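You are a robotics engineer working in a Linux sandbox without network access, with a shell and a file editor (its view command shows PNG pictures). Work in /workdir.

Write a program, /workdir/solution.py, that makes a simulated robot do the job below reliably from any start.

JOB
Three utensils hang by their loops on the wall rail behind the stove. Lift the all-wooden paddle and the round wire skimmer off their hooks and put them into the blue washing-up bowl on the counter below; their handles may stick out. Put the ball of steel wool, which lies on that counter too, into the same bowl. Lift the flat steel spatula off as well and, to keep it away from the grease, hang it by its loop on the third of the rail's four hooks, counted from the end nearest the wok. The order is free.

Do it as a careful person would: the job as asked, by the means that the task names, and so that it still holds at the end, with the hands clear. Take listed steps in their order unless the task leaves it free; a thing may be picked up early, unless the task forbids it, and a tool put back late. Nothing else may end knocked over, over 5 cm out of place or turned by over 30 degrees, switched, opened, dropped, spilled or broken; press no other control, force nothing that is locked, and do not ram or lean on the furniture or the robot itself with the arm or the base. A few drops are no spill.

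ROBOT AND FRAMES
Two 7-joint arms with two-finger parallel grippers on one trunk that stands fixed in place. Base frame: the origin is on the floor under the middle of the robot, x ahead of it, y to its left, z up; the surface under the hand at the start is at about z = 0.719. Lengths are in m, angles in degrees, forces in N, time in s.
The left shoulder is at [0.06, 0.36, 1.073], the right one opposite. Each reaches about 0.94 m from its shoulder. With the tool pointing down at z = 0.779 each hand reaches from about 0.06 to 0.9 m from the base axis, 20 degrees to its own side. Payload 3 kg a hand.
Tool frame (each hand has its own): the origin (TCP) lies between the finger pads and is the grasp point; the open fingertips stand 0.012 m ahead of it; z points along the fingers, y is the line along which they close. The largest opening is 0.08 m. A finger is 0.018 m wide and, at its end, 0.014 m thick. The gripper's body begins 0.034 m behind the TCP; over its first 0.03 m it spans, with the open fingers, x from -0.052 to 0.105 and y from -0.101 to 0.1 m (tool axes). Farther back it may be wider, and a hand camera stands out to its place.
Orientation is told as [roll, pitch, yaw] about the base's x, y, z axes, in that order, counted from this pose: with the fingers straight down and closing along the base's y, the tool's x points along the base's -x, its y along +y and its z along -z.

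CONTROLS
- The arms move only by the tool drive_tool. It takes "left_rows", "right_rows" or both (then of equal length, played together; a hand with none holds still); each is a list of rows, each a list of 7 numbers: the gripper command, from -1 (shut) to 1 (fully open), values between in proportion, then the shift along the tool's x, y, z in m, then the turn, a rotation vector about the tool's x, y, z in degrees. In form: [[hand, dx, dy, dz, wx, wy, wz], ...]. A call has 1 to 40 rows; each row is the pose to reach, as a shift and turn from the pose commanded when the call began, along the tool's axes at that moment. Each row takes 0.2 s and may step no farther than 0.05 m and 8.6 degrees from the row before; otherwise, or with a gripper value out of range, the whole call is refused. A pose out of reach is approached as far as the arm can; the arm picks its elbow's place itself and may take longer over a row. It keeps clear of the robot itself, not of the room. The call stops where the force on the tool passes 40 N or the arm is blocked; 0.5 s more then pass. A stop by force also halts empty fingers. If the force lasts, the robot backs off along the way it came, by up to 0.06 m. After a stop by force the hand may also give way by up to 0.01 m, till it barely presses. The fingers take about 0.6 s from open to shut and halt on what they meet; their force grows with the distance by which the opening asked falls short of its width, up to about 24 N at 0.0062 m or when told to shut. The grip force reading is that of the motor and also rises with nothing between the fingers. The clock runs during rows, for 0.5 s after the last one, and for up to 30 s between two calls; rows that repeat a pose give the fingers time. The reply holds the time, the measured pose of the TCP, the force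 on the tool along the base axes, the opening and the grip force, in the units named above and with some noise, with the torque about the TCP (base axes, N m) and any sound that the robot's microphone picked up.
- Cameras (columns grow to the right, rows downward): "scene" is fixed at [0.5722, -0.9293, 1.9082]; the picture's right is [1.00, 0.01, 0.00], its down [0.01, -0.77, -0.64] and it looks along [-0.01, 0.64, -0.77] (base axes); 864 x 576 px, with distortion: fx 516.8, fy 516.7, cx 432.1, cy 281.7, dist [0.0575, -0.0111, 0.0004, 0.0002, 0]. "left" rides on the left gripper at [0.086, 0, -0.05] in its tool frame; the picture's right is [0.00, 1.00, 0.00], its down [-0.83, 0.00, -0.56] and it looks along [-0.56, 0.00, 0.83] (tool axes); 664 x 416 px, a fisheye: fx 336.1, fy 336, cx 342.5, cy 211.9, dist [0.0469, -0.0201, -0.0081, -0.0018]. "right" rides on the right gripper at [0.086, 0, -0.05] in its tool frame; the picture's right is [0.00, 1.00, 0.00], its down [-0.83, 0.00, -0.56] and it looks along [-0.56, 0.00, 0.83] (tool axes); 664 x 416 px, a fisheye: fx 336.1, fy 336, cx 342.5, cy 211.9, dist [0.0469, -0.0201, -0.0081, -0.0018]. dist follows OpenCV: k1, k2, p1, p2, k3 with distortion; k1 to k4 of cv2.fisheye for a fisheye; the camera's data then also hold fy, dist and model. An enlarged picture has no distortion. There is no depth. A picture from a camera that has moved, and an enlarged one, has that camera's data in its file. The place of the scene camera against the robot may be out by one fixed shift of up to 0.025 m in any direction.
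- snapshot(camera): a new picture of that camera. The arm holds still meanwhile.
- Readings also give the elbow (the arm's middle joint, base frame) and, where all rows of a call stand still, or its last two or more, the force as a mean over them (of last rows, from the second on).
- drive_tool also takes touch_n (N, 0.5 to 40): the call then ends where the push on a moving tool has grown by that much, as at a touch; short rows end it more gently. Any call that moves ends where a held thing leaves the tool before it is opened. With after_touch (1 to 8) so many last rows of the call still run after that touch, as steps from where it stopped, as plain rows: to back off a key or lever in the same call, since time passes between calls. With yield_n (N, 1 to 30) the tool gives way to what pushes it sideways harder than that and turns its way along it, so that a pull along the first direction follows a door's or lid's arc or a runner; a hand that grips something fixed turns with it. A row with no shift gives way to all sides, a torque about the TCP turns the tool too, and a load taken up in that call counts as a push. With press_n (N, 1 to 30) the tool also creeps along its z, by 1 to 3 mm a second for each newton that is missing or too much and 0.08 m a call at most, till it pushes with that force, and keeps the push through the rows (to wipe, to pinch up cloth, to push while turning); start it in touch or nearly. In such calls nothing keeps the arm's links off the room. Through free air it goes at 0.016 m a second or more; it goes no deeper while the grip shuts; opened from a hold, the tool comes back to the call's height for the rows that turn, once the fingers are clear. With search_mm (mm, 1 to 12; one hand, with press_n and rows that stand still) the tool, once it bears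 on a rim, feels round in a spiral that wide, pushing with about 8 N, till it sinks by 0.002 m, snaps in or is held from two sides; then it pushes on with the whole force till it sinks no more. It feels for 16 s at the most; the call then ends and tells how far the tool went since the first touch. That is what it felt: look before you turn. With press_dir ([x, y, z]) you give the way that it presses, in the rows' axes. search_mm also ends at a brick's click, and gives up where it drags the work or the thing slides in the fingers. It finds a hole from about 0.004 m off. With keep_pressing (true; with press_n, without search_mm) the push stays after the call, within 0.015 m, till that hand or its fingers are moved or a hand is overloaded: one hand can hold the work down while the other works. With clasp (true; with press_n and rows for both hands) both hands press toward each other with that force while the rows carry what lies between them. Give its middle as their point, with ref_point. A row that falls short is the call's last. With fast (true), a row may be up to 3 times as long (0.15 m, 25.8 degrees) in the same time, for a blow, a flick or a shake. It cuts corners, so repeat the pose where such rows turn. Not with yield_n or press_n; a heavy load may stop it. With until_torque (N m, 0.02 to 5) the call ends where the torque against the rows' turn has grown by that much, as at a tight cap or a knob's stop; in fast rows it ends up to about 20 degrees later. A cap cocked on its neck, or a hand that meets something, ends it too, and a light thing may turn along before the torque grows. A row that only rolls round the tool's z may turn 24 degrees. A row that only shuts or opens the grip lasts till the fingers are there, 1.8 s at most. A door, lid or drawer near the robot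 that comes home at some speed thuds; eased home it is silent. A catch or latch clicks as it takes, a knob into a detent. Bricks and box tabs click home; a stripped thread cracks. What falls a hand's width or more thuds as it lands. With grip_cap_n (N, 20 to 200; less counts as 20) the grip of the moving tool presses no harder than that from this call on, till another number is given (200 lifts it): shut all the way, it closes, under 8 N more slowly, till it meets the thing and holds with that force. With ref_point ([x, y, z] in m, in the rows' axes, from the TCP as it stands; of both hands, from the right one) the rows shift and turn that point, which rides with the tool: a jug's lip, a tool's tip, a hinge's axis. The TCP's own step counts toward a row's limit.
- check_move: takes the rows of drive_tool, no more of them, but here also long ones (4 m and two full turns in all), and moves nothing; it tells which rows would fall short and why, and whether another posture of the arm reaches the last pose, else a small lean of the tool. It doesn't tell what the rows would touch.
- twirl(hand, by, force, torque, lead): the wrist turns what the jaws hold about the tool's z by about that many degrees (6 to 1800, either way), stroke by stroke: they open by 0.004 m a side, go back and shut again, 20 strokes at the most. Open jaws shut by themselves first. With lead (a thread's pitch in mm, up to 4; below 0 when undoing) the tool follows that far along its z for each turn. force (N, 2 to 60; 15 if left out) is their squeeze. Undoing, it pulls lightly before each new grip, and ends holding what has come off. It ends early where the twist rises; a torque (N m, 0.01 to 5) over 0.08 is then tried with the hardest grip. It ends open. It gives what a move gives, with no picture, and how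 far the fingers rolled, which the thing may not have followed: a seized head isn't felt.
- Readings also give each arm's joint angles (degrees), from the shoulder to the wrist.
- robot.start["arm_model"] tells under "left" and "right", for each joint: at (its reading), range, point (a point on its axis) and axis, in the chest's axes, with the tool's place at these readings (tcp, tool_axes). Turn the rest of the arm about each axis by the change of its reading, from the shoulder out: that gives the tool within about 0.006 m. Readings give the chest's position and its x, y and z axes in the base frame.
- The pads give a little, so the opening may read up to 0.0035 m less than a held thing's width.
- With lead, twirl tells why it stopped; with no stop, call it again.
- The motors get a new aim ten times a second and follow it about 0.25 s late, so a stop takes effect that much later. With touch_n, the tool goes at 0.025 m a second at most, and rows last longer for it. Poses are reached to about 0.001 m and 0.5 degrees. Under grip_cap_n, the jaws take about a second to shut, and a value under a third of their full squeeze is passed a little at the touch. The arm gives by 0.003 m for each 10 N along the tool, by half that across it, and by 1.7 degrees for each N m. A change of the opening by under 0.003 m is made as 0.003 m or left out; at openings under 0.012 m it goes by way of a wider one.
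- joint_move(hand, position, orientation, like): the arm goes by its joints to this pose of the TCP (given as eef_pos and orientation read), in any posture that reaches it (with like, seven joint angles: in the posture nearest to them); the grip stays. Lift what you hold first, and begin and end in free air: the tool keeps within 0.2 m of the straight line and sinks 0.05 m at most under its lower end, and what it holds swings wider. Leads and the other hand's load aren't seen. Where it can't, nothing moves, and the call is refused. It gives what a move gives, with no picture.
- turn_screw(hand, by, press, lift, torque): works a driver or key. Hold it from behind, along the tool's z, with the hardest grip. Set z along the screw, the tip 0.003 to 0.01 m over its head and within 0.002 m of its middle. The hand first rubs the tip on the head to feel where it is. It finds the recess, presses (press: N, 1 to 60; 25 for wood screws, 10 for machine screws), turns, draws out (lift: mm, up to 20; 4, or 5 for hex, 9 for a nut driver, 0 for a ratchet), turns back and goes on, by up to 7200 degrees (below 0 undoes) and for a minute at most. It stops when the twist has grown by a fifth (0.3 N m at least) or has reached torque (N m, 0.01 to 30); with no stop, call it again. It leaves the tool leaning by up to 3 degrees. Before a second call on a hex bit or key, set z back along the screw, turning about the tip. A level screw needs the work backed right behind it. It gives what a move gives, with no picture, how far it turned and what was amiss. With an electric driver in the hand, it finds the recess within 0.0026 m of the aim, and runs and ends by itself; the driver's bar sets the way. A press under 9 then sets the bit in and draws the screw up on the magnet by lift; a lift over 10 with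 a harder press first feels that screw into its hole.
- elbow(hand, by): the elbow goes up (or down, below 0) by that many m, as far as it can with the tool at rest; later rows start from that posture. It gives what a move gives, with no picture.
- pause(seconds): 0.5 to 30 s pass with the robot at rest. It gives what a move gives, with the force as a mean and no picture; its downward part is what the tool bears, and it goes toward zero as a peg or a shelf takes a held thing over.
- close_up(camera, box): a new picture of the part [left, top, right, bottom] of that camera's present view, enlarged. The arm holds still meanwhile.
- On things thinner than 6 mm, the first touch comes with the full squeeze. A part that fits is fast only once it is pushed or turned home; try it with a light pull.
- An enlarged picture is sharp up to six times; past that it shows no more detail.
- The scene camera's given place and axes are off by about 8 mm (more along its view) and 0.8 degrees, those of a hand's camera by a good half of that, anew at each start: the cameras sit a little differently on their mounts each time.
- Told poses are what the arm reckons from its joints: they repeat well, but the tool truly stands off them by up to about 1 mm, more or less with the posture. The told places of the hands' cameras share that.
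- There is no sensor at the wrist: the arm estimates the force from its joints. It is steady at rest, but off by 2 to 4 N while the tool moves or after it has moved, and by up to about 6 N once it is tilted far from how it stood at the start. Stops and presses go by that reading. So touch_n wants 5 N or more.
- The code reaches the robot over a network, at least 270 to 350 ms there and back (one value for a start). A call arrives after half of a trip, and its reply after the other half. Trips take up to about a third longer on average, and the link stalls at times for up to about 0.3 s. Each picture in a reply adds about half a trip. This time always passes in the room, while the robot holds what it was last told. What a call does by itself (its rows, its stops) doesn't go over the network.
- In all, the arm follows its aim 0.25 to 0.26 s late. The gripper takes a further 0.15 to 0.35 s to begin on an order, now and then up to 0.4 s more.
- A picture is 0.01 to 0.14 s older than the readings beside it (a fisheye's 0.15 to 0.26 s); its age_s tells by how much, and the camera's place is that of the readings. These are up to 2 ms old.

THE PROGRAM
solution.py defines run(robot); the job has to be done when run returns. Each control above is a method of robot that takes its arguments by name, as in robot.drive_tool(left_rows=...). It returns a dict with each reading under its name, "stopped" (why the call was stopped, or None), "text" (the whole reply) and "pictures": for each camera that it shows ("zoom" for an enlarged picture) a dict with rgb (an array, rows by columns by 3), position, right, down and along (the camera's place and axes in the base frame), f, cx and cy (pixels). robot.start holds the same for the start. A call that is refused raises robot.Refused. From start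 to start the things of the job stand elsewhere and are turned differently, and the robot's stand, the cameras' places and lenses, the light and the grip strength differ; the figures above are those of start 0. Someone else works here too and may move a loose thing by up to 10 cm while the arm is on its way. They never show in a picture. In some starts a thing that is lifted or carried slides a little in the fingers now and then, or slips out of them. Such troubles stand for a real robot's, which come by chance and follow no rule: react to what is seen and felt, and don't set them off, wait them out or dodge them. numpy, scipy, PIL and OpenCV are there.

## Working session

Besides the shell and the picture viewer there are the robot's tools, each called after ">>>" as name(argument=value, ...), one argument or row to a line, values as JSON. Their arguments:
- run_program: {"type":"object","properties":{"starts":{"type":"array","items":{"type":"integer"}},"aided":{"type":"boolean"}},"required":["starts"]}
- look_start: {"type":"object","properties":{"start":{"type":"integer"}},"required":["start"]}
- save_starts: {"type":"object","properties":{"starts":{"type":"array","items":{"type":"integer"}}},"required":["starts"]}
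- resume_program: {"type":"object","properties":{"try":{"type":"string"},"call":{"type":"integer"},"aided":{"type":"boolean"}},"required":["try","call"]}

Start 0 reads:
t: 0.0
left_eef_pos: [0.3345, -0.0241, 1.453]
left_orientation: [0.0, 0.0, -0.1]
left_ft_force: [0.0, 0.0, 0.0]
left_torque: [0.0, 0.0, 0.0]
left_finger_gap: 0.08
left_finger_force: 0.1
left_joint angles: [49.6, 4.5, 5.5, 52.5, -0.5, 123.0, 54.7]
left_elbow: [0.1231, 0.2741, 1.3821]
right_eef_pos: [0.3047, -0.4309, 1.4531]
right_orientation: [0.0, 0.0, 0.0]
right_ft_force: [0.0, 0.0, 0.0]
right_torque: [0.0, 0.0, 0.0]
right_finger_gap: 0.08
right_finger_force: 0.2
right_joint angles: [5.4, -35.2, -9.4, 90.8, -6.5, 123.8, -5.9]
right_elbow: [-0.054, -0.3842, 1.3782]
chest position: [0.0001, -0.0001, 1.0731]
chest axes: [[1.0, 0.0, 0.0], [0.0, 1.0, 0.0], [0.0, 0.0, 1.0]]
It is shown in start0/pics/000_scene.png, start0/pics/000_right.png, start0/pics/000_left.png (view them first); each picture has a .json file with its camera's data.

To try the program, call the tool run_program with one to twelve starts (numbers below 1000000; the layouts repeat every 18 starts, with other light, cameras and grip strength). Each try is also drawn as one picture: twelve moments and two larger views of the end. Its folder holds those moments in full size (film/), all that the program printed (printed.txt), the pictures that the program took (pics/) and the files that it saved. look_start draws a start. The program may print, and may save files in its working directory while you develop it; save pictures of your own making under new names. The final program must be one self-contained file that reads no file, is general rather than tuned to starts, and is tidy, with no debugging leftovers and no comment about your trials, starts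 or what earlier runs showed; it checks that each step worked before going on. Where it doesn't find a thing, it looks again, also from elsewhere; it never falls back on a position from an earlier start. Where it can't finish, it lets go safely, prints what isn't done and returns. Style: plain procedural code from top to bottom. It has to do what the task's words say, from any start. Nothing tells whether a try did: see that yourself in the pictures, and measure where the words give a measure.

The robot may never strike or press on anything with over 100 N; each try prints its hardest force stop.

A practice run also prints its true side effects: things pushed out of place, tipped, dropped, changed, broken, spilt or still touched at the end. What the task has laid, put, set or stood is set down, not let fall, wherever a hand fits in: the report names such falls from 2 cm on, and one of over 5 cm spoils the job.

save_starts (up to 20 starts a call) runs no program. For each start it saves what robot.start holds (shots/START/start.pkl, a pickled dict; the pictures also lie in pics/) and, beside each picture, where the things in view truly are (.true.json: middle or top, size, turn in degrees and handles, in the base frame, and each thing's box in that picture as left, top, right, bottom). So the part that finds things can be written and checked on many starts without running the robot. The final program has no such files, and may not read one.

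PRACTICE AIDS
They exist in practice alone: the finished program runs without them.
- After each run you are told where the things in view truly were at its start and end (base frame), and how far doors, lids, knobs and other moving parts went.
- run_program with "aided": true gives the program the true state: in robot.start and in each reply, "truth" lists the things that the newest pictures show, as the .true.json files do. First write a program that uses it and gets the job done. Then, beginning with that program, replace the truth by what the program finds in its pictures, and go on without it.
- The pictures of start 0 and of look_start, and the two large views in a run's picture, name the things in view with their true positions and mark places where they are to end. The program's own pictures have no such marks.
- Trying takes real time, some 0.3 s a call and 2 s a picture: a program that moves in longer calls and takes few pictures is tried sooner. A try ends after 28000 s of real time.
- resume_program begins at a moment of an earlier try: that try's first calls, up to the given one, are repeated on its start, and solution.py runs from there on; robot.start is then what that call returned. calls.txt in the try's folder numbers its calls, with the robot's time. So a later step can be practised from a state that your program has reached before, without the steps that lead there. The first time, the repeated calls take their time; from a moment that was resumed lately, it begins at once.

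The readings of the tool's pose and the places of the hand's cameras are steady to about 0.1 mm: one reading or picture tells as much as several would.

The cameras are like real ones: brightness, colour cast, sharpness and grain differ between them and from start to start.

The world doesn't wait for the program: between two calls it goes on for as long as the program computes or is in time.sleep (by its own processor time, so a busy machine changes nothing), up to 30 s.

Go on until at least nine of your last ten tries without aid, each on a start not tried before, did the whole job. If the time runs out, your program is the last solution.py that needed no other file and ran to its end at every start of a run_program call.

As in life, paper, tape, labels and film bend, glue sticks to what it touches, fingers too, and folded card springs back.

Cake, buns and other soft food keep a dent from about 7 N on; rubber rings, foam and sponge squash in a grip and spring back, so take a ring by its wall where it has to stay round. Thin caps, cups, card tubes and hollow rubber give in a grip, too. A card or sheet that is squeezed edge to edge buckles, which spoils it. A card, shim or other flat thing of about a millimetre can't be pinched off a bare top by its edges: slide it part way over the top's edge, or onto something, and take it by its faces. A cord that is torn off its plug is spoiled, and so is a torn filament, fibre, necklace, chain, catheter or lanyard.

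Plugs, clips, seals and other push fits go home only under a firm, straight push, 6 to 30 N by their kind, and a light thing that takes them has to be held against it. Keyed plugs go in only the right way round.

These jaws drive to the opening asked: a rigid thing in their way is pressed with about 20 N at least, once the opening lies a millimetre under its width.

```bash
cd /workdir; ls -laR . | head -50; for f in start0/pics/*.json; do echo $f; cat $f; echo; done; nproc; free -g; python3 -c "import numpy, scipy, cv2, PIL; print(numpy.__version__, scipy.__version__, cv2.__version__, PIL.__version__)"; pip list 2>/dev/null
```

```text
.:
total 16
drwxr-xr-x  4 agent agent 4096 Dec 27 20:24 .
drwxr-xr-x 22 root  root  4096 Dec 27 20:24 ..
drwxr-xr-x  2 agent agent 4096 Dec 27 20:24 pics
drwxr-xr-x  3 agent agent 4096 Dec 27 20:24 start0

./pics:
total 8
drwxr-xr-x 2 agent agent 4096 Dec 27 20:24 .
drwxr-xr-x 4 agent agent 4096 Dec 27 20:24 ..

./start0:
total 12
drwxr-xr-x 3 agent agent 4096 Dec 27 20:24 .
drwxr-xr-x 4 agent agent 4096 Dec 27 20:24 ..
drwxr-xr-x 2 agent agent 4096 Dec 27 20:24 pics

./start0/pics:
total 1492
drwxr-xr-x 2 agent agent   4096 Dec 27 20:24 .
drwxr-xr-x 3 agent agent   4096 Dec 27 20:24 ..
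-rw-r--r-- 1 agent agent    274 Jan  1  1970 000_left.json
-rw-r--r-- 1 agent agent 338342 Jan  1  1970 000_left.png
-rw-r--r-- 1 agent agent    275 Jan  1  1970 000_right.json
-rw-r--r-- 1 agent agent 424158 Jan  1  1970 000_right.png
-rw-r--r-- 1 agent agent    274 Jan  1  1970 000_scene.json
-rw-r--r-- 1 agent agent 738749 Jan  1  1970 000_scene.png
start0/pics/000_left.json
{"position": [0.2483, -0.0237, 1.5036], "right": [0.0003, 1.0, 0.0015], "down": [0.8262, -0.0012, 0.5634], "along": [0.5634, 0.0011, -0.8262], "f": 336.1, "cx": 342.5, "cy": 211.9, "fy": 336.0, "dist": [0.0469, -0.0201, -0.0081, -0.0018], "model": "fisheye", "age_s": 0.211}
start0/pics/000_right.json
{"position": [0.2174, -0.4314, 1.5039], "right": [-0.0003, 1.0, 0.0013], "down": [0.8259, -0.0005, 0.5638], "along": [0.5638, 0.0012, -0.8259], "f": 336.1, "cx": 342.5, "cy": 211.9, "fy": 336.0, "dist": [0.0469, -0.0201, -0.0081, -0.0018], "model": "fisheye", "age_s": 0.189}
start0/pics/000_scene.json
{"position": [0.5722, -0.9293, 1.9082], "right": [0.9999, 0.0149, 0.0], "down": [0.0115, -0.7724, -0.635], "along": [-0.0094, 0.635, -0.7725], "f": 516.8, "cx": 432.1, "cy": 281.7, "fy": 516.7, "dist": [0.0575, -0.0111, 0.0004, 0.0002, 0], "model": "radial", "age_s": 0.085}
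2
               total        used        free      shared  buff/cache   available
Mem:               3           0           3           0           0           3
Swap:              0           0           0
2.3.5 1.16.1 4.12.0 12.3.0
```

View /workdir/start0/pics/000_scene.png

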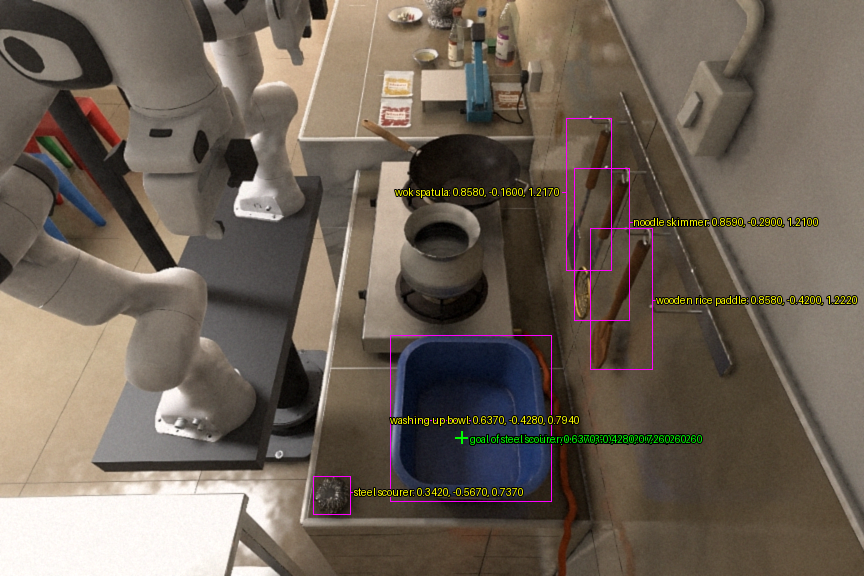

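View /workdir/start0/pics/000_right.png

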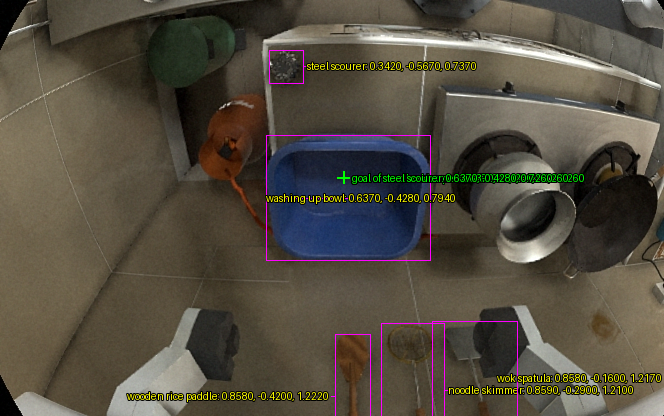

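View /workdir/start0/pics/000_left.png

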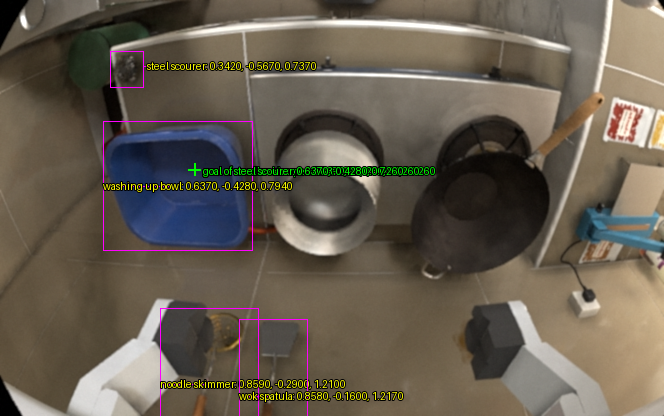

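>>> save_starts(
  starts=[0,1,2,3,4,5,6,7,8,9,10,11,12,13,14,15,16,17],
)

```text
shots/0: start.pkl, pics/000_scene.true.json, pics/000_right.true.json, pics/000_left.true.json
shots/1: start.pkl, pics/000_scene.true.json, pics/000_right.true.json, pics/000_left.true.json
shots/2: start.pkl, pics/000_scene.true.json, pics/000_right.true.json, pics/000_left.true.json
shots/3: start.pkl, pics/000_scene.true.json, pics/000_right.true.json, pics/000_left.true.json
shots/4: start.pkl, pics/000_scene.true.json, pics/000_right.true.json, pics/000_left.true.json
shots/5: start.pkl, pics/000_scene.true.json, pics/000_right.true.json, pics/000_left.true.json
shots/6: start.pkl, pics/000_scene.true.json, pics/000_right.true.json, pics/000_left.true.json
shots/7: start.pkl, pics/000_scene.true.json, pics/000_right.true.json, pics/000_left.true.json
shots/8: start.pkl, pics/000_scene.true.json, pics/000_right.true.json, pics/000_left.true.json
shots/9: start.pkl, pics/000_scene.true.json, pics/000_right.true.json, pics/000_left.true.json
shots/10: start.pkl, pics/000_scene.true.json, pics/000_right.true.json, pics/000_left.true.json
shots/11: start.pkl, pics/000_scene.true.json, pics/000_right.true.json, pics/000_left.true.json
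shots/12: start.pkl, pics/000_scene.true.json, pics/000_right.true.json, pics/000_left.true.json
shots/13: start.pkl, pics/000_scene.true.json, pics/000_right.true.json, pics/000_left.true.json
shots/14: start.pkl, pics/000_scene.true.json, pics/000_right.true.json, pics/000_left.true.json
shots/15: start.pkl, pics/000_scene.true.json, pics/000_right.true.json, pics/000_left.true.json
shots/16: start.pkl, pics/000_scene.true.json, pics/000_right.true.json, pics/000_left.true.json
shots/17: start.pkl, pics/000_scene.true.json, pics/000_right.true.json, pics/000_left.true.json
```

```bash
cd /workdir; ls shots/0 shots/0/pics; cat shots/0/pics/000_scene.true.json; echo; python3 -c "
import pickle
d=pickle.load(open('shots/0/start.pkl','rb'))
for k,v in d.items():
    if k=='pictures':
        for c,p in v.items(): print(c,{a:(b if a!='rgb' else b.shape) for a,b in p.items()})
    else: print(k,':',v)
"
```

```text
shots/0:
pics
start.pkl

shots/0/pics:
000_left.json
000_left.png
000_left.true.json
000_right.json
000_right.png
000_right.true.json
000_scene.json
000_scene.png
000_scene.true.json
{"time_s": 0.0, "things": [{"name": "wooden rice paddle", "centre": [0.858, -0.42, 1.222], "size": [0.071, 0.019, 0.334], "yaw": -90.0, "tilt": 0, "foot_top_z": [1.055, 1.389], "box": [590, 228, 652, 369]}, {"name": "washing up bowl", "centre": [0.637, -0.428, 0.794], "size": [0.36, 0.32, 0.15], "yaw": -91.0, "tilt": 0, "foot_top_z": [0.719, 0.869], "box": [390, 335, 551, 501]}, {"name": "noodle skimmer", "centre": [0.859, -0.29, 1.21], "size": [0.108, 0.024, 0.358], "yaw": -90.0, "tilt": 1, "foot_top_z": [1.031, 1.389], "box": [574, 168, 629, 320]}, {"name": "steel scourer", "centre": [0.342, -0.567, 0.737], "size": [0.074, 0.074, 0.035], "yaw": -148.0, "tilt": 0, "foot_top_z": [0.719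, 0.754], "box": [313, 476, 350, 514]}, {"name": "wok spatula", "centre": [0.858, -0.16, 1.217], "size": [0.088, 0.019, 0.344], "yaw": -90.0, "tilt": 0, "foot_top_z": [1.045, 1.389], "box": [566, 118, 611, 270]}, {"name": "utensil peg three", "top": [0.858, -0.42, 1.383], "size": [0.008, 0.05], "yaw": -90.0}]}
stopped : None
text : t: 0.0
left_eef_pos: [0.3345, -0.0241, 1.453]
left_orientation: [0.0, 0.0, -0.1]
left_ft_force: [0.0, 0.0, 0.0]
left_torque: [0.0, 0.0, 0.0]
left_finger_gap: 0.08
left_finger_force: 0.1
left_joint angles: [49.6, 4.5, 5.5, 52.5, -0.5, 123.0, 54.7]
left_elbow: [0.1231, 0.2741, 1.3821]
right_eef_pos: [0.3047, -0.4309, 1.4531]
right_orientation: [0.0, 0.0, 0.0]
right_ft_force: [0.0, 0.0, 0.0]
right_torque: [0.0, 0.0, 0.0]
right_finger_gap: 0.08
right_finger_force: 0.2
right_joint angles: [5.4, -35.2, -9.4, 90.8, -6.5, 123.8, -5.9]
right_elbow: [-0.054, -0.3842, 1.3782]
chest position: [0.0001, -0.0001, 1.0731]
chest axes: [[1.0, 0.0, 0.0], [0.0, 1.0, 0.0], [0.0, 0.0, 1.0]]
t : 0.0
left_eef_pos : [0.3345, -0.0241, 1.453]
left_orientation : [0.0, 0.0, -0.1]
left_ft_force : [0.0, 0.0, 0.0]
left_torque : [0.0, 0.0, 0.0]
left_finger_gap : 0.08
left_finger_force : 0.1
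left_joint angles : [49.6, 4.5, 5.5, 52.5, -0.5, 123.0, 54.7]
left_elbow : [0.1231, 0.2741, 1.3821]
right_eef_pos : [0.3047, -0.4309, 1.4531]
right_orientation : [0.0, 0.0, 0.0]
right_ft_force : [0.0, 0.0, 0.0]
right_torque : [0.0, 0.0, 0.0]
right_finger_gap : 0.08
right_finger_force : 0.2
right_joint angles : [5.4, -35.2, -9.4, 90.8, -6.5, 123.8, -5.9]
right_elbow : [-0.054, -0.3842, 1.3782]
chest position : [0.0001, -0.0001, 1.0731]
chest axes : [[1.0, 0.0, 0.0], [0.0, 1.0, 0.0], [0.0, 0.0, 1.0]]
scene {'position': array([ 0.5722, -0.9293,  1.9082]), 'right': array([0.9999, 0.0149, 0.    ]), 'down': array([ 0.0115, -0.7724, -0.635 ]), 'along': array([-0.0094,  0.635 , -0.7725]), 'f': 516.8, 'cx': 432.1, 'cy': 281.7, 'fy': 516.7, 'dist': array([ 0.0575, -0.0111,  0.0004,  0.0002,  0.    ]), 'model': 'radial', 'age_s': 0.085, 'rgb': (576, 864, 3)}
right {'position': array([ 0.2174, -0.4314,  1.5039]), 'right': array([-3.0e-04,  1.0e+00,  1.3e-03]), 'down': array([ 8.259e-01, -5.000e-04,  5.638e-01]), 'along': array([ 0.5638,  0.0012, -0.8259]), 'f': 336.1, 'cx': 342.5, 'cy': 211.9, 'fy': 336.0, 'dist': array([ 0.0469, -0.0201, -0.0081, -0.0018]), 'model': 'fisheye', 'age_s': 0.189, 'rgb': (416, 664, 3)}
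left {'position': array([ 0.2483, -0.0237,  1.5036]), 'right': array([3.0e-04, 1.0e+00, 1.5e-03]), 'down': array([ 0.8262, -0.0012,  0.5634]), 'along': array([ 0.5634,  0.0011, -0.8262]), 'f': 336.1, 'cx': 342.5, 'cy': 211.9, 'fy': 336.0, 'dist': array([ 0.0469, -0.0201, -0.0081, -0.0018]), 'model': 'fisheye', 'age_s': 0.211, 'rgb': (416, 664, 3)}
arm_model : {'left': {'at': [49.57, 4.49, 5.45, 52.53, -0.49, 123.01, 54.68], 'range': [[-164.0, 164.0], [-99.0, 99.0], [-164.0, 164.0], [6.0, 174.0], [-164.0, 164.0], [-33.0, 179.0], [-209.0, 119.0]], 'point': [[0.06, 0.36, 0.0], [0.06, 0.36, 0.0], [0.0761, 0.3412, 0.315], [0.1232, 0.2737, 0.3086], [0.2838, 0.0479, 0.5869], [0.2838, 0.0479, 0.5869], [0.3346, -0.024, 0.4799]], 'axis': [[0.0, 0.0, -1.0], [0.7612, 0.6485, 0.0], [-0.0508, 0.0596, -0.9969], [0.8192, 0.5734, -0.0074], [-0.4843, 0.6848, -0.5446], [0.8166, 0.5773, -0.0002], [0.0003, 0.0, 1.0]], 'slides': [False, False, False, False, False, False, False], 'tcp': [0.3345, -0.024, 0.3799], 'tool_axes': [[-1.0, 0.001, 0.0003], [0.001, 1.0, 0.0], [-0.0003, 0.0, -1.0]]}, 'right': {'at': [5.42, -35.22, -9.39, 90.84, -6.51, 123.83, -5.9], 'range': [[-164.0, 164.0], [-99.0, 99.0], [-164.0, 164.0], [6.0, 174.0], [-164.0, 164.0], [-33.0, 179.0], [-209.0, 119.0]], 'point': [[0.06, -0.36, 0.0], [0.06, -0.36, 0.0], [-0.1214, -0.3772, 0.2582], [-0.0539, -0.3843, 0.3051], [0.2169, -0.4218, 0.587], [0.2169, -0.4218, 0.587], [0.3045, -0.4308, 0.4801]], 'axis': [[0.0, 0.0, 1.0], [-0.0945, 0.9955, 0.0], [-0.5741, -0.0545, 0.817], [0.0395, 0.9948, 0.0941], [0.8262, -0.0855, 0.5569], [0.103, 0.9947, 0.0], [0.0002, -0.0001, -1.0]], 'slides': [False, False, False, False, False, False, False], 'tcp': [0.3045, -0.4308, 0.3801], 'tool_axes': [[-1.0, 0.0002, -0.0002], [0.0002, 1.0, -0.0001], [0.0002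, -0.0001, -1.0]]}}
```

```bash
cd /workdir; python3 -c "
import json,pickle
for s in range(18):
    d=pickle.load(open(f'shots/{s}/start.pkl','rb'))
    t=json.load(open(f'shots/{s}/pics/000_scene.true.json'))
    print(s,d['left_eef_pos'],d['right_eef_pos'],d['pictures']['scene']['position'],d['chest position'])
    for o in (t if isinstance(t,list) else t.items()): print('    ',o)
" | cut -c1-260
```

```text
0 [0.3345, -0.0241, 1.453] [0.3047, -0.4309, 1.4531] [ 0.5722 -0.9293  1.9082] [0.0001, -0.0001, 1.0731]
     ('time_s', 0.0)
     ('things', [{'name': 'wooden rice paddle', 'centre': [0.858, -0.42, 1.222], 'size': [0.071, 0.019, 0.334], 'yaw': -90.0, 'tilt': 0, 'foot_top_z': [1.055, 1.389], 'box': [590, 228, 652, 369]}, {'name': 'washing up bowl', 'centre': [0.637, -0.428, 0.794], '
1 [0.334, -0.0281, 1.4537] [0.3764, -0.4183, 1.4526] [-0.0248 -0.8169  2.2107] [-0.0, 0.0001, 1.0729]
     ('time_s', 0.0)
     ('things', [{'name': 'wooden rice paddle', 'centre': [0.958, -0.42, 1.222], 'size': [0.071, 0.019, 0.334], 'yaw': -90.0, 'tilt': 0, 'foot_top_z': [1.055, 1.389], 'box': [575, 145, 625, 261]}, {'name': 'washing up bowl', 'centre': [0.695, -0.44, 0.794], 's
2 [0.3359, -0.0001, 1.4523] [0.3468, -0.3386, 1.4528] [ 0.4848 -0.9602  1.862 ] [-0.0001, 0.0, 1.0731]
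     ('time_s', 0.0)
     ('things', [{'name': 'wooden rice paddle', 'centre': [0.908, -0.37, 1.222], 'size': [0.071, 0.019, 0.334], 'yaw': -90.0, 'tilt': 0, 'foot_top_z': [1.055, 1.389], 'box': [577, 173, 637, 318]}, {'name': 'washing up bowl', 'centre': [0.657, -0.432, 0.794], '
3 [0.3357, 0.0057, 1.4537] [0.3577, -0.3271, 1.4527] [0.7328 0.317  1.9001] [-0.0002, -0.0001, 1.0732]
     ('time_s', 0.0)
     ('things', [{'name': 'wooden rice paddle', 'centre': [0.958, -0.42, 1.222], 'size': [0.071, 0.019, 0.334], 'yaw': -90.0, 'tilt': 0, 'foot_top_z': [1.055, 1.389], 'box': [186, 182, 245, 337]}, {'name': 'washing up bowl', 'centre': [0.67, -0.361, 0.794], 's
4 [0.3356, 0.0143, 1.4529] [0.3016, -0.2782, 1.4795] [0.6181 0.4678 1.7044] [0.0002, -0.0002, 1.0729]
     ('time_s', 0.0)
     ('things', [{'name': 'wooden rice paddle', 'centre': [0.908, -0.37, 1.222], 'size': [0.071, 0.019, 0.334], 'yaw': -90.0, 'tilt': 0, 'foot_top_z': [1.055, 1.389], 'box': [215, 192, 255, 376]}, {'name': 'washing up bowl', 'centre': [0.637, -0.417, 0.794], '
5 [0.3357, -0.0108, 1.4531] [0.3646, -0.3198, 1.4533] [0.5888 0.446  1.7924] [-0.0, -0.0, 1.073]
     ('time_s', 0.0)
     ('things', [{'name': 'wooden rice paddle', 'centre': [0.908, -0.37, 1.222], 'size': [0.071, 0.019, 0.334], 'yaw': -90.0, 'tilt': 0, 'foot_top_z': [1.055, 1.389], 'box': [236, 173, 278, 328]}, {'name': 'washing up bowl', 'centre': [0.627, -0.314, 0.794], '
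6 [0.3342, 0.0328, 1.4529] [0.3753, -0.3086, 1.4523] [0.6371 0.5361 1.677 ] [-0.0001, -0.0002, 1.0729]
     ('time_s', 0.0)
     ('things', [{'name': 'wooden rice paddle', 'centre': [0.858, -0.37, 1.222], 'size': [0.071, 0.019, 0.334], 'yaw': -90.0, 'tilt': 0, 'foot_top_z': [1.055, 1.389], 'box': [224, 178, 260, 354]}, {'name': 'washing up bowl', 'centre': [0.585, -0.335, 0.794], '
7 [0.3355, -0.0064, 1.4529] [0.3008, -0.3807, 1.4526] [0.4613 0.2451 1.9057] [-0.0, 0.0, 1.073]
     ('time_s', 0.0)
     ('things', [{'name': 'wooden rice paddle', 'centre': [0.858, -0.42, 1.222], 'size': [0.071, 0.019, 0.334], 'yaw': -90.0, 'tilt': 0, 'foot_top_z': [1.055, 1.389], 'box': [251, 172, 297, 319]}, {'name': 'washing up bowl', 'centre': [0.57, -0.499, 0.794], 's
8 [0.3357, -0.0044, 1.4527] [0.3593, -0.3259, 1.4765] [ 0.6577 -0.9684  1.8085] [-0.0, 0.0001, 1.073]
     ('time_s', 0.0)
     ('things', [{'name': 'wooden rice paddle', 'centre': [0.858, -0.37, 1.222], 'size': [0.071, 0.019, 0.334], 'yaw': -90.0, 'tilt': 0, 'foot_top_z': [1.055, 1.389], 'box': [566, 195, 620, 359]}, {'name': 'washing up bowl', 'centre': [0.633, -0.416, 0.794], '
9 [0.3357, -0.0153, 1.4531] [0.3447, -0.4515, 1.4531] [0.4227 0.2243 1.9277] [-0.0003, -0.0002, 1.0731]
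     ('time_s', 0.0)
     ('things', [{'name': 'wooden rice paddle', 'centre': [0.858, -0.42, 1.222], 'size': [0.071, 0.019, 0.334], 'yaw': -90.0, 'tilt': 0, 'foot_top_z': [1.055, 1.389], 'box': [306, 132, 343, 254]}, {'name': 'washing up bowl', 'centre': [0.627, -0.44, 0.794], 's
10 [0.3358, 0.0085, 1.453] [0.269, -0.3102, 1.5227] [ 0.5945 -0.8453  1.9169] [0.0002, 0.0001, 1.0729]
     ('time_s', 0.0)
     ('things', [{'name': 'wooden rice paddle', 'centre': [0.858, -0.42, 1.222], 'size': [0.071, 0.019, 0.334], 'yaw': -90.0, 'tilt': 0, 'foot_top_z': [1.055, 1.389], 'box': [584, 257, 652, 390]}, {'name': 'washing up bowl', 'centre': [0.584, -0.403, 0.794], '
11 [0.3359, 0.0086, 1.4527] [0.3971, -0.4189, 1.4528] [ 0.2407 -0.9721  1.7497] [-0.0001, -0.0, 1.0729]
     ('time_s', 0.0)
     ('things', [{'name': 'wooden rice paddle', 'centre': [0.908, -0.37, 1.222], 'size': [0.071, 0.019, 0.334], 'yaw': -90.0, 'tilt': 0, 'foot_top_z': [1.055, 1.389], 'box': [573, 162, 624, 308]}, {'name': 'washing up bowl', 'centre': [0.657, -0.408, 0.794], '
12 [0.3351, 0.0221, 1.4531] [0.3674, -0.3169, 1.4524] [0.7346 0.2311 1.9138] [-0.0, 0.0, 1.0729]
     ('time_s', 0.0)
     ('things', [{'name': 'wooden rice paddle', 'centre': [0.908, -0.37, 1.222], 'size': [0.071, 0.019, 0.334], 'yaw': -90.0, 'tilt': 0, 'foot_top_z': [1.055, 1.389], 'box': [128, 209, 215, 380]}, {'name': 'washing up bowl', 'centre': [0.641, -0.406, 0.794], '
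13 [0.3353, 0.015, 1.4529] [0.3078, -0.375, 1.4527] [0.5425 0.4629 1.6873] [0.0001, -0.0, 1.073]
     ('time_s', 0.0)
     ('things', [{'name': 'wooden rice paddle', 'centre': [0.908, -0.42, 1.222], 'size': [0.071, 0.019, 0.334], 'yaw': -90.0, 'tilt': 0, 'foot_top_z': [1.055, 1.389], 'box': [251, 171, 282, 332]}, {'name': 'washing up bowl', 'centre': [0.653, -0.426, 0.794], '
14 [0.3353, -0.0209, 1.4528] [0.3023, -0.3791, 1.4532] [-0.0617 -0.6749  1.7228] [0.0001, 0.0001, 1.0731]
     ('time_s', 0.0)
     ('things', [{'name': 'wooden rice paddle', 'centre': [0.958, -0.42, 1.222], 'size': [0.071, 0.019, 0.334], 'yaw': -90.0, 'tilt': 0, 'foot_top_z': [1.055, 1.389], 'box': [561, 129, 605, 257]}, {'name': 'washing up bowl', 'centre': [0.718, -0.422, 0.794], '
15 [0.3349, -0.028, 1.4527] [0.2969, -0.2836, 1.5135] [0.4039 0.4634 1.6446] [0.0001, 0.0001, 1.073]
     ('time_s', 0.0)
     ('things', [{'name': 'wooden rice paddle', 'centre': [0.858, -0.42, 1.222], 'size': [0.071, 0.019, 0.334], 'yaw': -90.0, 'tilt': 0, 'foot_top_z': [1.055, 1.389], 'box': [288, 154, 318, 293]}, {'name': 'washing up bowl', 'centre': [0.54, -0.472, 0.794], 's
16 [0.3343, 0.0322, 1.4531] [0.3128, -0.2671, 1.5038] [ 0.0688 -0.5445  1.9169] [-0.0001, -0.0, 1.073]
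     ('time_s', 0.0)
     ('things', [{'name': 'wooden rice paddle', 'centre': [0.908, -0.37, 1.222], 'size': [0.071, 0.019, 0.334], 'yaw': -90.0, 'tilt': 0, 'foot_top_z': [1.055, 1.389], 'box': [504, 122, 543, 241]}, {'name': 'washing up bowl', 'centre': [0.664, -0.331, 0.794], '
17 [0.3357, -0.0032, 1.4525] [0.3485, -0.338, 1.4525] [0.6545 0.3499 1.8223] [0.0001, -0.0001, 1.0729]
     ('time_s', 0.0)
     ('things', [{'name': 'wooden rice paddle', 'centre': [0.908, -0.37, 1.222], 'size': [0.071, 0.019, 0.334], 'yaw': -90.0, 'tilt': 0, 'foot_top_z': [1.055, 1.389], 'box': [202, 178, 255, 354]}, {'name': 'washing up bowl', 'centre': [0.692, -0.382, 0.794], '
```

```bash
cd /workdir; python3 -c "
import json,pickle
for s in range(18):
    seen={}
    for c in ['scene','right','left']:
        t=json.load(open(f'shots/{s}/pics/000_{c}.true.json'))
        for o in t['things']: seen.setdefault(o['name'],o)
    print(s, ' | '.join(f\"{n.split()[-1][:6]} {o.get('centre',o.get('top'))} {int(o['yaw'])}\" for n,o in sorted(seen.items())))
    if s==0 or s==5: print({n:o['size'] for n,o in seen.items()})
"
python3 -c "
from PIL import Image
for k in range(2):
    W=Image.new('RGB',(3*648,3*432))
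    for i in range(9):
        W.paste(Image.open(f'shots/{k*9+i}/pics/000_scene.png').resize((648,432),Image.LANCZOS),((i%3)*648,(i//3)*432))
    W.save(f'pics/sheet{k}.png')
"
```

```text
0 skimme [0.859, -0.29, 1.21] -90 | scoure [0.342, -0.567, 0.737] -148 | three [0.858, -0.42, 1.383] -90 | bowl [0.637, -0.428, 0.794] -91 | spatul [0.858, -0.16, 1.217] -90 | paddle [0.858, -0.42, 1.222] -90
{'wooden rice paddle': [0.071, 0.019, 0.334], 'washing up bowl': [0.36, 0.32, 0.15], 'noodle skimmer': [0.108, 0.024, 0.358], 'steel scourer': [0.074, 0.074, 0.035], 'wok spatula': [0.088, 0.019, 0.344], 'utensil peg three': [0.008, 0.05]}
1 skimme [0.959, -0.29, 1.21] -90 | scoure [0.413, -0.401, 0.737] -12 | three [0.958, -0.42, 1.383] -90 | bowl [0.695, -0.44, 0.794] -116 | spatul [0.958, -0.16, 1.217] -90 | paddle [0.958, -0.42, 1.222] -90
2 skimme [0.909, -0.24, 1.21] -90 | scoure [0.374, -0.002, 0.737] 42 | three [0.908, -0.37, 1.383] -90 | bowl [0.657, -0.432, 0.794] -10 | spatul [0.908, -0.11, 1.217] -90 | paddle [0.908, -0.37, 1.222] -90
3 skimme [0.959, -0.29, 1.21] -90 | scoure [0.437, -0.111, 0.737] 17 | three [0.958, -0.42, 1.383] -90 | bowl [0.67, -0.361, 0.794] 0 | spatul [0.958, -0.16, 1.217] -90 | paddle [0.958, -0.42, 1.222] -90
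4 skimme [0.909, -0.24, 1.21] -90 | scoure [0.375, -0.449, 0.737] -26 | three [0.908, -0.37, 1.383] -90 | bowl [0.637, -0.417, 0.794] 99 | spatul [0.908, -0.11, 1.217] -90 | paddle [0.908, -0.37, 1.222] -90
5 skimme [0.909, -0.24, 1.21] -90 | scoure [0.39, -0.15, 0.737] -1 | three [0.908, -0.37, 1.383] -90 | bowl [0.627, -0.314, 0.794] 179 | spatul [0.908, -0.11, 1.217] -90 | paddle [0.908, -0.37, 1.222] -90
{'wooden rice paddle': [0.071, 0.019, 0.334], 'washing up bowl': [0.36, 0.32, 0.15], 'noodle skimmer': [0.108, 0.024, 0.358], 'steel scourer': [0.074, 0.074, 0.035], 'wok spatula': [0.088, 0.019, 0.344], 'utensil peg three': [0.008, 0.05]}
6 skimme [0.859, -0.24, 1.21] -90 | scoure [0.334, -0.227, 0.737] 99 | three [0.858, -0.37, 1.383] -90 | bowl [0.585, -0.335, 0.794] -2 | spatul [0.858, -0.11, 1.217] -90 | paddle [0.858, -0.37, 1.222] -90
7 skimme [0.859, -0.29, 1.21] -90 | scoure [0.312, -0.279, 0.737] 179 | three [0.858, -0.42, 1.383] -90 | bowl [0.57, -0.499, 0.794] 0 | spatul [0.858, -0.16, 1.217] -90 | paddle [0.858, -0.42, 1.222] -90
8 skimme [0.859, -0.24, 1.21] -90 | scoure [0.367, -0.24, 0.737] 22 | three [0.858, -0.37, 1.383] -90 | bowl [0.633, -0.416, 0.794] -98 | spatul [0.858, -0.11, 1.217] -90 | paddle [0.858, -0.37, 1.222] -90
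9 skimme [0.859, -0.29, 1.21] -90 | scoure [0.319, -0.142, 0.737] -99 | three [0.858, -0.42, 1.383] -90 | bowl [0.627, -0.44, 0.794] 4 | spatul [0.858, -0.16, 1.217] -90 | paddle [0.858, -0.42, 1.222] -90
10 skimme [0.859, -0.29, 1.21] -90 | scoure [0.318, -0.26, 0.737] -28 | three [0.858, -0.42, 1.383] -90 | bowl [0.584, -0.403, 0.794] 81 | spatul [0.858, -0.16, 1.217] -90 | paddle [0.858, -0.42, 1.222] -90
11 skimme [0.909, -0.24, 1.21] -90 | scoure [0.374, -0.279, 0.737] 55 | three [0.908, -0.37, 1.383] -90 | bowl [0.657, -0.408, 0.794] 11 | spatul [0.908, -0.11, 1.217] -90 | paddle [0.908, -0.37, 1.222] -90
12 skimme [0.909, -0.24, 1.21] -90 | scoure [0.396, -0.116, 0.737] -11 | three [0.908, -0.37, 1.383] -90 | bowl [0.641, -0.406, 0.794] 105 | spatul [0.908, -0.11, 1.217] -90 | paddle [0.908, -0.37, 1.222] -90
13 skimme [0.909, -0.29, 1.21] -90 | scoure [0.36, -0.27, 0.737] 0 | three [0.908, -0.42, 1.383] -90 | bowl [0.653, -0.426, 0.794] 106 | spatul [0.908, -0.16, 1.217] -90 | paddle [0.908, -0.42, 1.222] -90
14 skimme [0.959, -0.29, 1.21] -90 | scoure [0.43, -0.455, 0.737] -6 | three [0.958, -0.42, 1.383] -90 | bowl [0.718, -0.422, 0.794] -84 | spatul [0.958, -0.16, 1.217] -90 | paddle [0.958, -0.42, 1.222] -90
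15 skimme [0.859, -0.29, 1.21] -90 | scoure [0.319, -0.178, 0.737] -124 | three [0.858, -0.42, 1.383] -90 | bowl [0.54, -0.472, 0.794] -89 | spatul [0.858, -0.16, 1.217] -90 | paddle [0.858, -0.42, 1.222] -90
16 skimme [0.909, -0.24, 1.21] -90 | scoure [0.376, -0.338, 0.737] -96 | three [0.908, -0.37, 1.383] -90 | bowl [0.664, -0.331, 0.794] 174 | spatul [0.908, -0.11, 1.217] -90 | paddle [0.908, -0.37, 1.222] -90
17 skimme [0.909, -0.24, 1.21] -90 | scoure [0.428, -0.31, 0.737] -94 | three [0.908, -0.37, 1.383] -90 | bowl [0.692, -0.382, 0.794] 96 | spatul [0.908, -0.11, 1.217] -90 | paddle [0.908, -0.37, 1.222] -90
```

View /workdir/pics/sheet0.png

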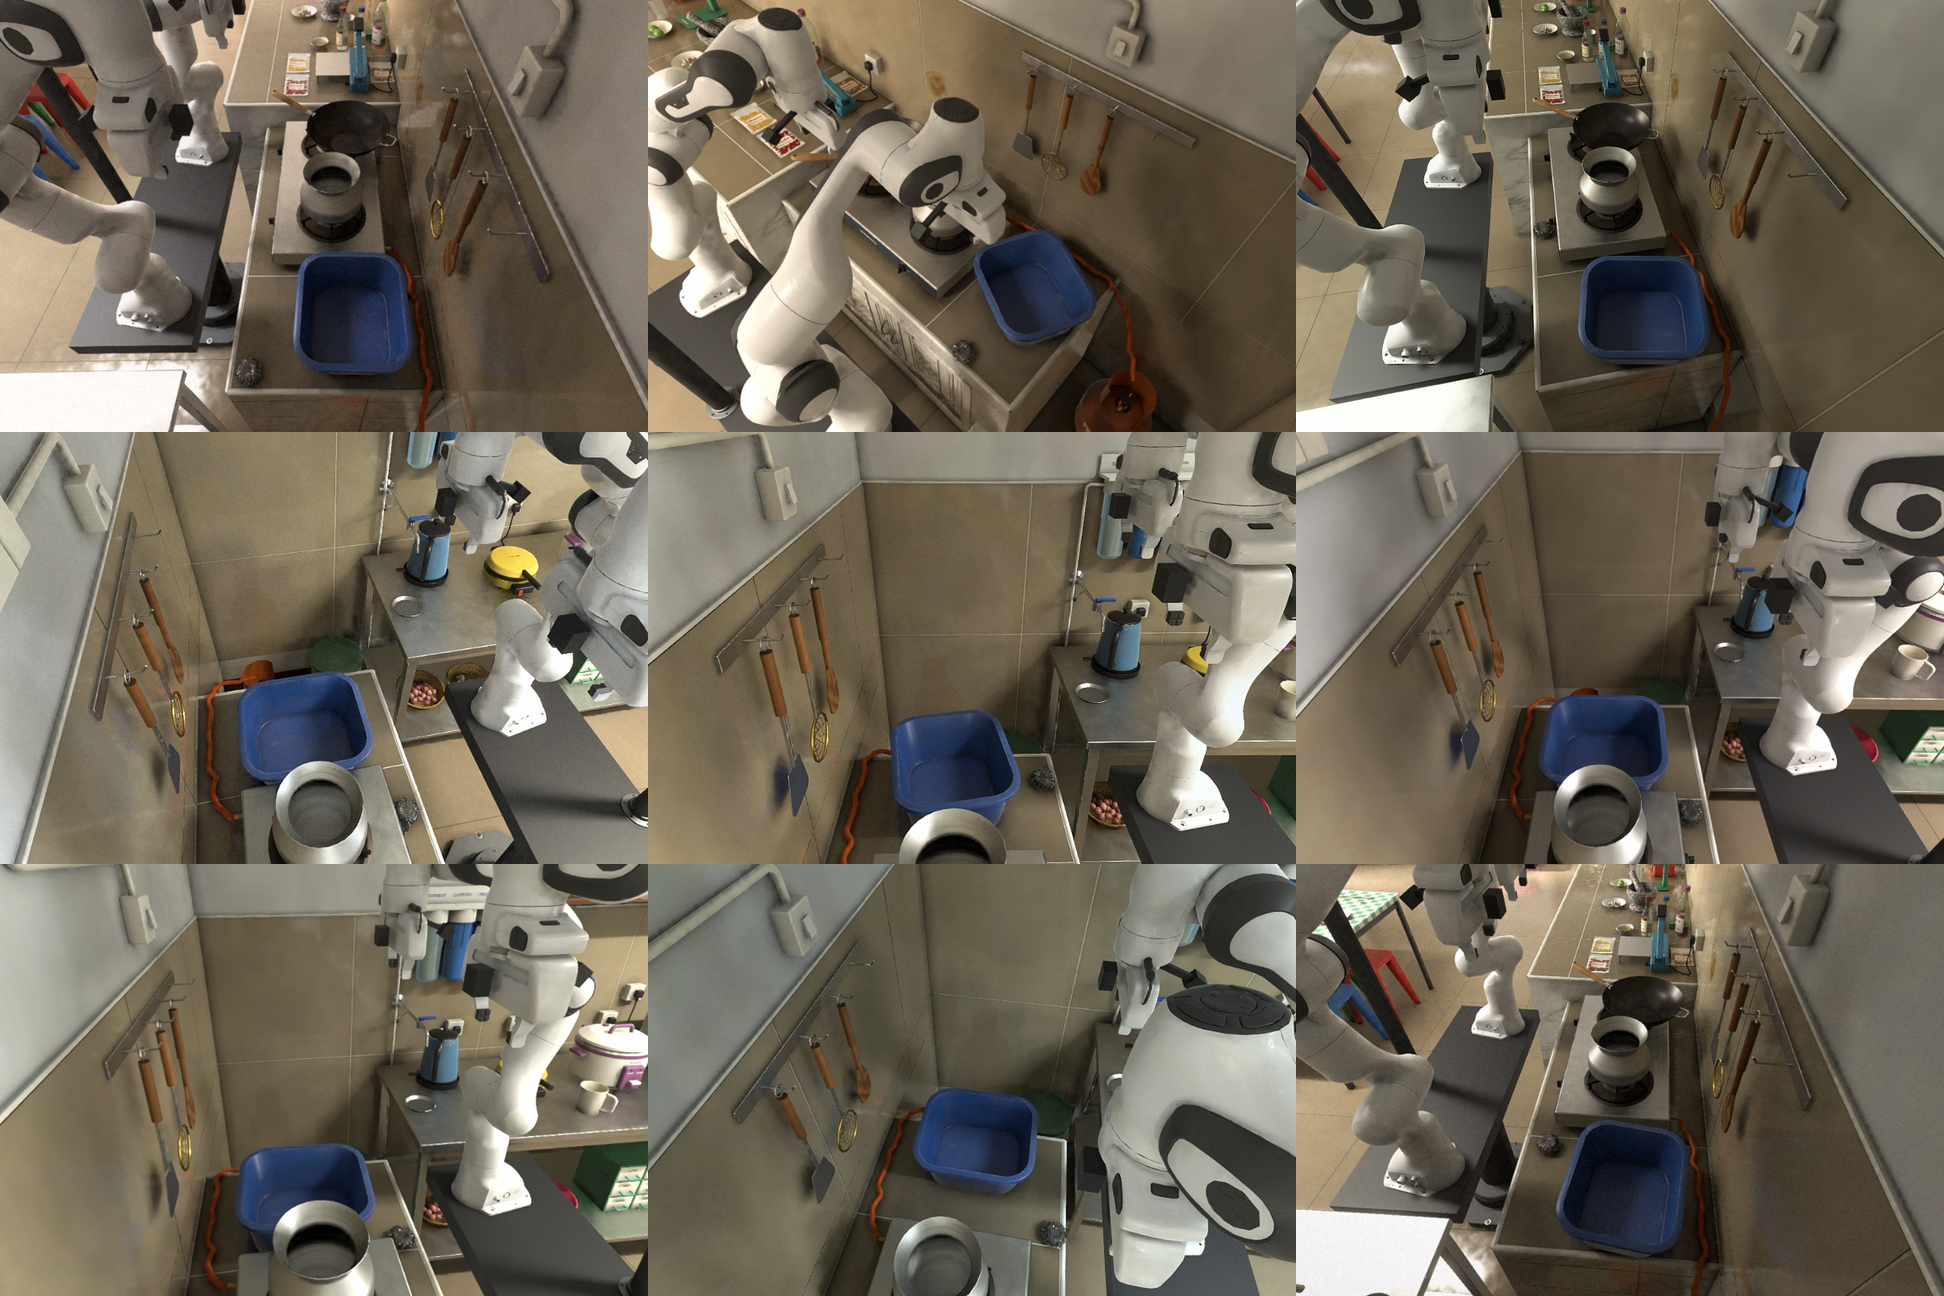

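```bash
cd /workdir; python3 -c "
from PIL import Image
W=Image.new('RGB',(3*664,3*416))
for i,s in enumerate([1,2,3,5,7,9,12,15,17]):
    W.paste(Image.open(f'shots/{s}/pics/000_right.png'),((i%3)*664,(i//3)*416))
W.save(f'pics/sheetR.png')
"; cat shots/3/pics/000_right.json shots/5/pics/000_right.json shots/7/pics/000_right.json; python3 -c "
import pickle
for s in range(18):
    d=pickle.load(open(f'/workdir/shots/{s}/start.pkl','rb'))
    p=d['pictures']['right']
    print(s,d['right_orientation'],d['right_joint angles'],d['left_joint angles'],p['f'],p['cx'],p['cy'],p['dist'],p['rgb'].shape, d['pictures']['scene']['f'])
"
```

```text
{"position": [0.2715, -0.3261, 1.5033], "right": [0.0023, 1.0, 0.0016], "down": [0.8276, -0.0028, 0.5612], "along": [0.5613, -0.0, -0.8276], "f": 336.1, "cx": 342.5, "cy": 211.9, "fy": 336.0, "dist": [0.0469, -0.0201, -0.0081, -0.0018], "model": "fisheye", "age_s": 0.215}{"position": [0.279, -0.319, 1.5039], "right": [0.0043, 1.0, 0.0004], "down": [0.8268, -0.0037, 0.5624], "along": [0.5624, -0.0021, -0.8268], "f": 336.1, "cx": 342.5, "cy": 211.9, "fy": 336.0, "dist": [0.0469, -0.0201, -0.0081, -0.0018], "model": "fisheye", "age_s": 0.204}{"position": [0.2154, -0.3803, 1.5035], "right": [-0.0008, 1.0, 0.0003], "down": [0.8272, 0.0005, 0.5619], "along": [0.5619, 0.0007, -0.8272], "f": 336.1, "cx": 342.5, "cy": 211.9, "fy": 336.0, "dist": [0.0469, -0.0201, -0.0081, -0.0018], "model": "fisheye", "age_s": 0.175}0 [0.0, 0.0, 0.0] [5.4, -35.2, -9.4, 90.8, -6.5, 123.8, -5.9] [49.6, 4.5, 5.5, 52.5, -0.5, 123.0, 54.7] 336.1 342.5 211.9 [ 0.0469 -0.0201 -0.0081 -0.0018] (416, 664, 3) 516.8
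1 [0.0, 0.0, 0.0] [2.8, -24.9, -7.6, 84.2, -3.7, 120.5, -6.0] [48.4, 5.5, 7.3, 51.0, -0.8, 123.5, 55.2] 336.1 342.5 211.9 [ 0.0469 -0.0201 -0.0081 -0.0018] (416, 664, 3) 641.6
2 [0.0, 0.0, 0.2] [0.8, -29.6, 1.8, 88.0, 1.0, 121.6, 2.7] [46.5, -0.3, 6.0, 58.9, 0.1, 121.4, 52.5] 336.1 342.5 211.9 [ 0.0469 -0.0201 -0.0081 -0.0018] (416, 664, 3) 501.6
3 [0.0, 0.0, -0.1] [1.0, -27.9, 2.8, 86.8, 1.5, 121.1, 4.4] [41.3, -1.4, 10.5, 60.2, 0.3, 121.1, 51.9] 336.1 342.5 211.9 [ 0.0469 -0.0201 -0.0081 -0.0018] (416, 664, 3) 575.0
4 [0.0, 0.0, 0.1] [6.3, -30.5, 5.6, 82.7, 3.6, 127.6, 13.1] [41.3, -3.0, 9.4, 62.3, 0.6, 120.7, 51.0] 336.1 342.5 211.9 [ 0.0469 -0.0201 -0.0081 -0.0018] (416, 664, 3) 584.8
5 [0.0, 0.0, -0.2] [1.2, -26.8, 3.4, 85.8, 1.8, 120.9, 5.4] [47.9, 1.9, 5.8, 56.0, -0.3, 122.1, 53.5] 336.1 342.5 211.9 [ 0.0469 -0.0201 -0.0081 -0.0018] (416, 664, 3) 525.0
6 [-0.1, 0.0, -0.1] [3.5, -25.0, 3.3, 84.6, 1.5, 120.4, 7.4] [37.4, -6.4, 10.9, 66.2, 1.5, 120.0, 48.9] 336.1 342.5 211.9 [ 0.0469 -0.0201 -0.0081 -0.0018] (416, 664, 3) 560.8
7 [0.0, 0.1, 0.0] [4.1, -36.1, -3.8, 92.0, -2.7, 124.1, -0.5] [44.2, 0.8, 9.1, 57.5, -0.1, 121.7, 53.2] 336.1 342.5 211.9 [ 0.0469 -0.0201 -0.0081 -0.0018] (416, 664, 3) 551.2
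8 [0.0, 0.0, -0.1] [2.5, -24.1, 2.2, 79.0, 1.1, 125.1, 5.2] [45.9, 0.5, 7.1, 57.9, -0.1, 121.6, 52.9] 336.1 342.5 211.9 [ 0.0469 -0.0201 -0.0081 -0.0018] (416, 664, 3) 509.9
9 [-0.1, 0.0, -0.1] [-2.8, -28.4, -7.9, 86.7, -4.5, 121.3, -12.0] [46.0, 2.7, 8.3, 54.9, -0.5, 122.4, 54.0] 336.1 342.5 211.9 [ 0.0469 -0.0201 -0.0081 -0.0018] (416, 664, 3) 439.3
10 [0.0, 0.0, 0.0] [1.4, -27.7, 4.8, 70.1, 3.3, 137.5, 8.0] [41.0, -1.9, 10.5, 60.9, 0.3, 121.0, 51.6] 336.1 342.5 211.9 [ 0.0469 -0.0201 -0.0081 -0.0018] (416, 664, 3) 505.7
11 [0.0, 0.1, 0.0] [1.0, -21.5, -6.7, 81.5, -2.9, 119.9, -6.7] [39.4, -2.0, 11.9, 61.0, 0.4, 120.9, 51.6] 336.1 342.5 211.9 [ 0.0469 -0.0201 -0.0081 -0.0018] (416, 664, 3) 471.2
12 [0.0, 0.1, -0.1] [2.0, -26.3, 3.3, 85.6, 1.7, 120.7, 5.8] [41.8, -4.4, 8.1, 63.9, 0.7, 120.4, 50.4] 336.1 342.5 211.9 [ 0.0469 -0.0201 -0.0081 -0.0018] (416, 664, 3) 639.4
13 [0.1, 0.2, 0.0] [5.0, -35.2, -3.7, 91.5, -2.4, 123.8, 0.5] [41.1, -3.2, 9.6, 62.5, 0.6, 120.7, 50.9] 336.1 342.5 211.9 [ 0.0469 -0.0201 -0.0081 -0.0018] (416, 664, 3) 524.1
14 [0.0, 0.0, 0.1] [4.5, -36.0, -3.8, 91.9, -2.7, 124.0, -0.2] [51.7, 3.8, 2.7, 53.5, -0.2, 122.7, 54.2] 336.1 342.5 211.9 [ 0.0469 -0.0201 -0.0081 -0.0018] (416, 664, 3) 432.3
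15 [0.0, 0.0, 0.0] [6.1, -25.1, 5.5, 70.8, 3.2, 134.2, 13.3] [43.9, 5.5, 12.4, 51.3, -1.4, 123.3, 55.6] 336.1 342.5 211.9 [ 0.0469 -0.0201 -0.0081 -0.0018] (416, 664, 3) 448.7
16 [0.0, 0.0, -0.1] [7.3, -24.1, 6.4, 72.5, 3.6, 131.5, 15.7] [31.1, -6.4, 16.4, 66.0, 2.1, 120.1, 48.5] 336.1 342.5 211.9 [ 0.0469 -0.0201 -0.0081 -0.0018] (416, 664, 3) 453.5
17 [0.0, 0.1, 0.0] [0.1, -29.4, 2.2, 87.9, 1.2, 121.6, 2.6] [46.4, 0.2, 6.4, 58.3, 0.0, 121.5, 52.9] 336.1 342.5 211.9 [ 0.0469 -0.0201 -0.0081 -0.0018] (416, 664, 3) 582.7
```

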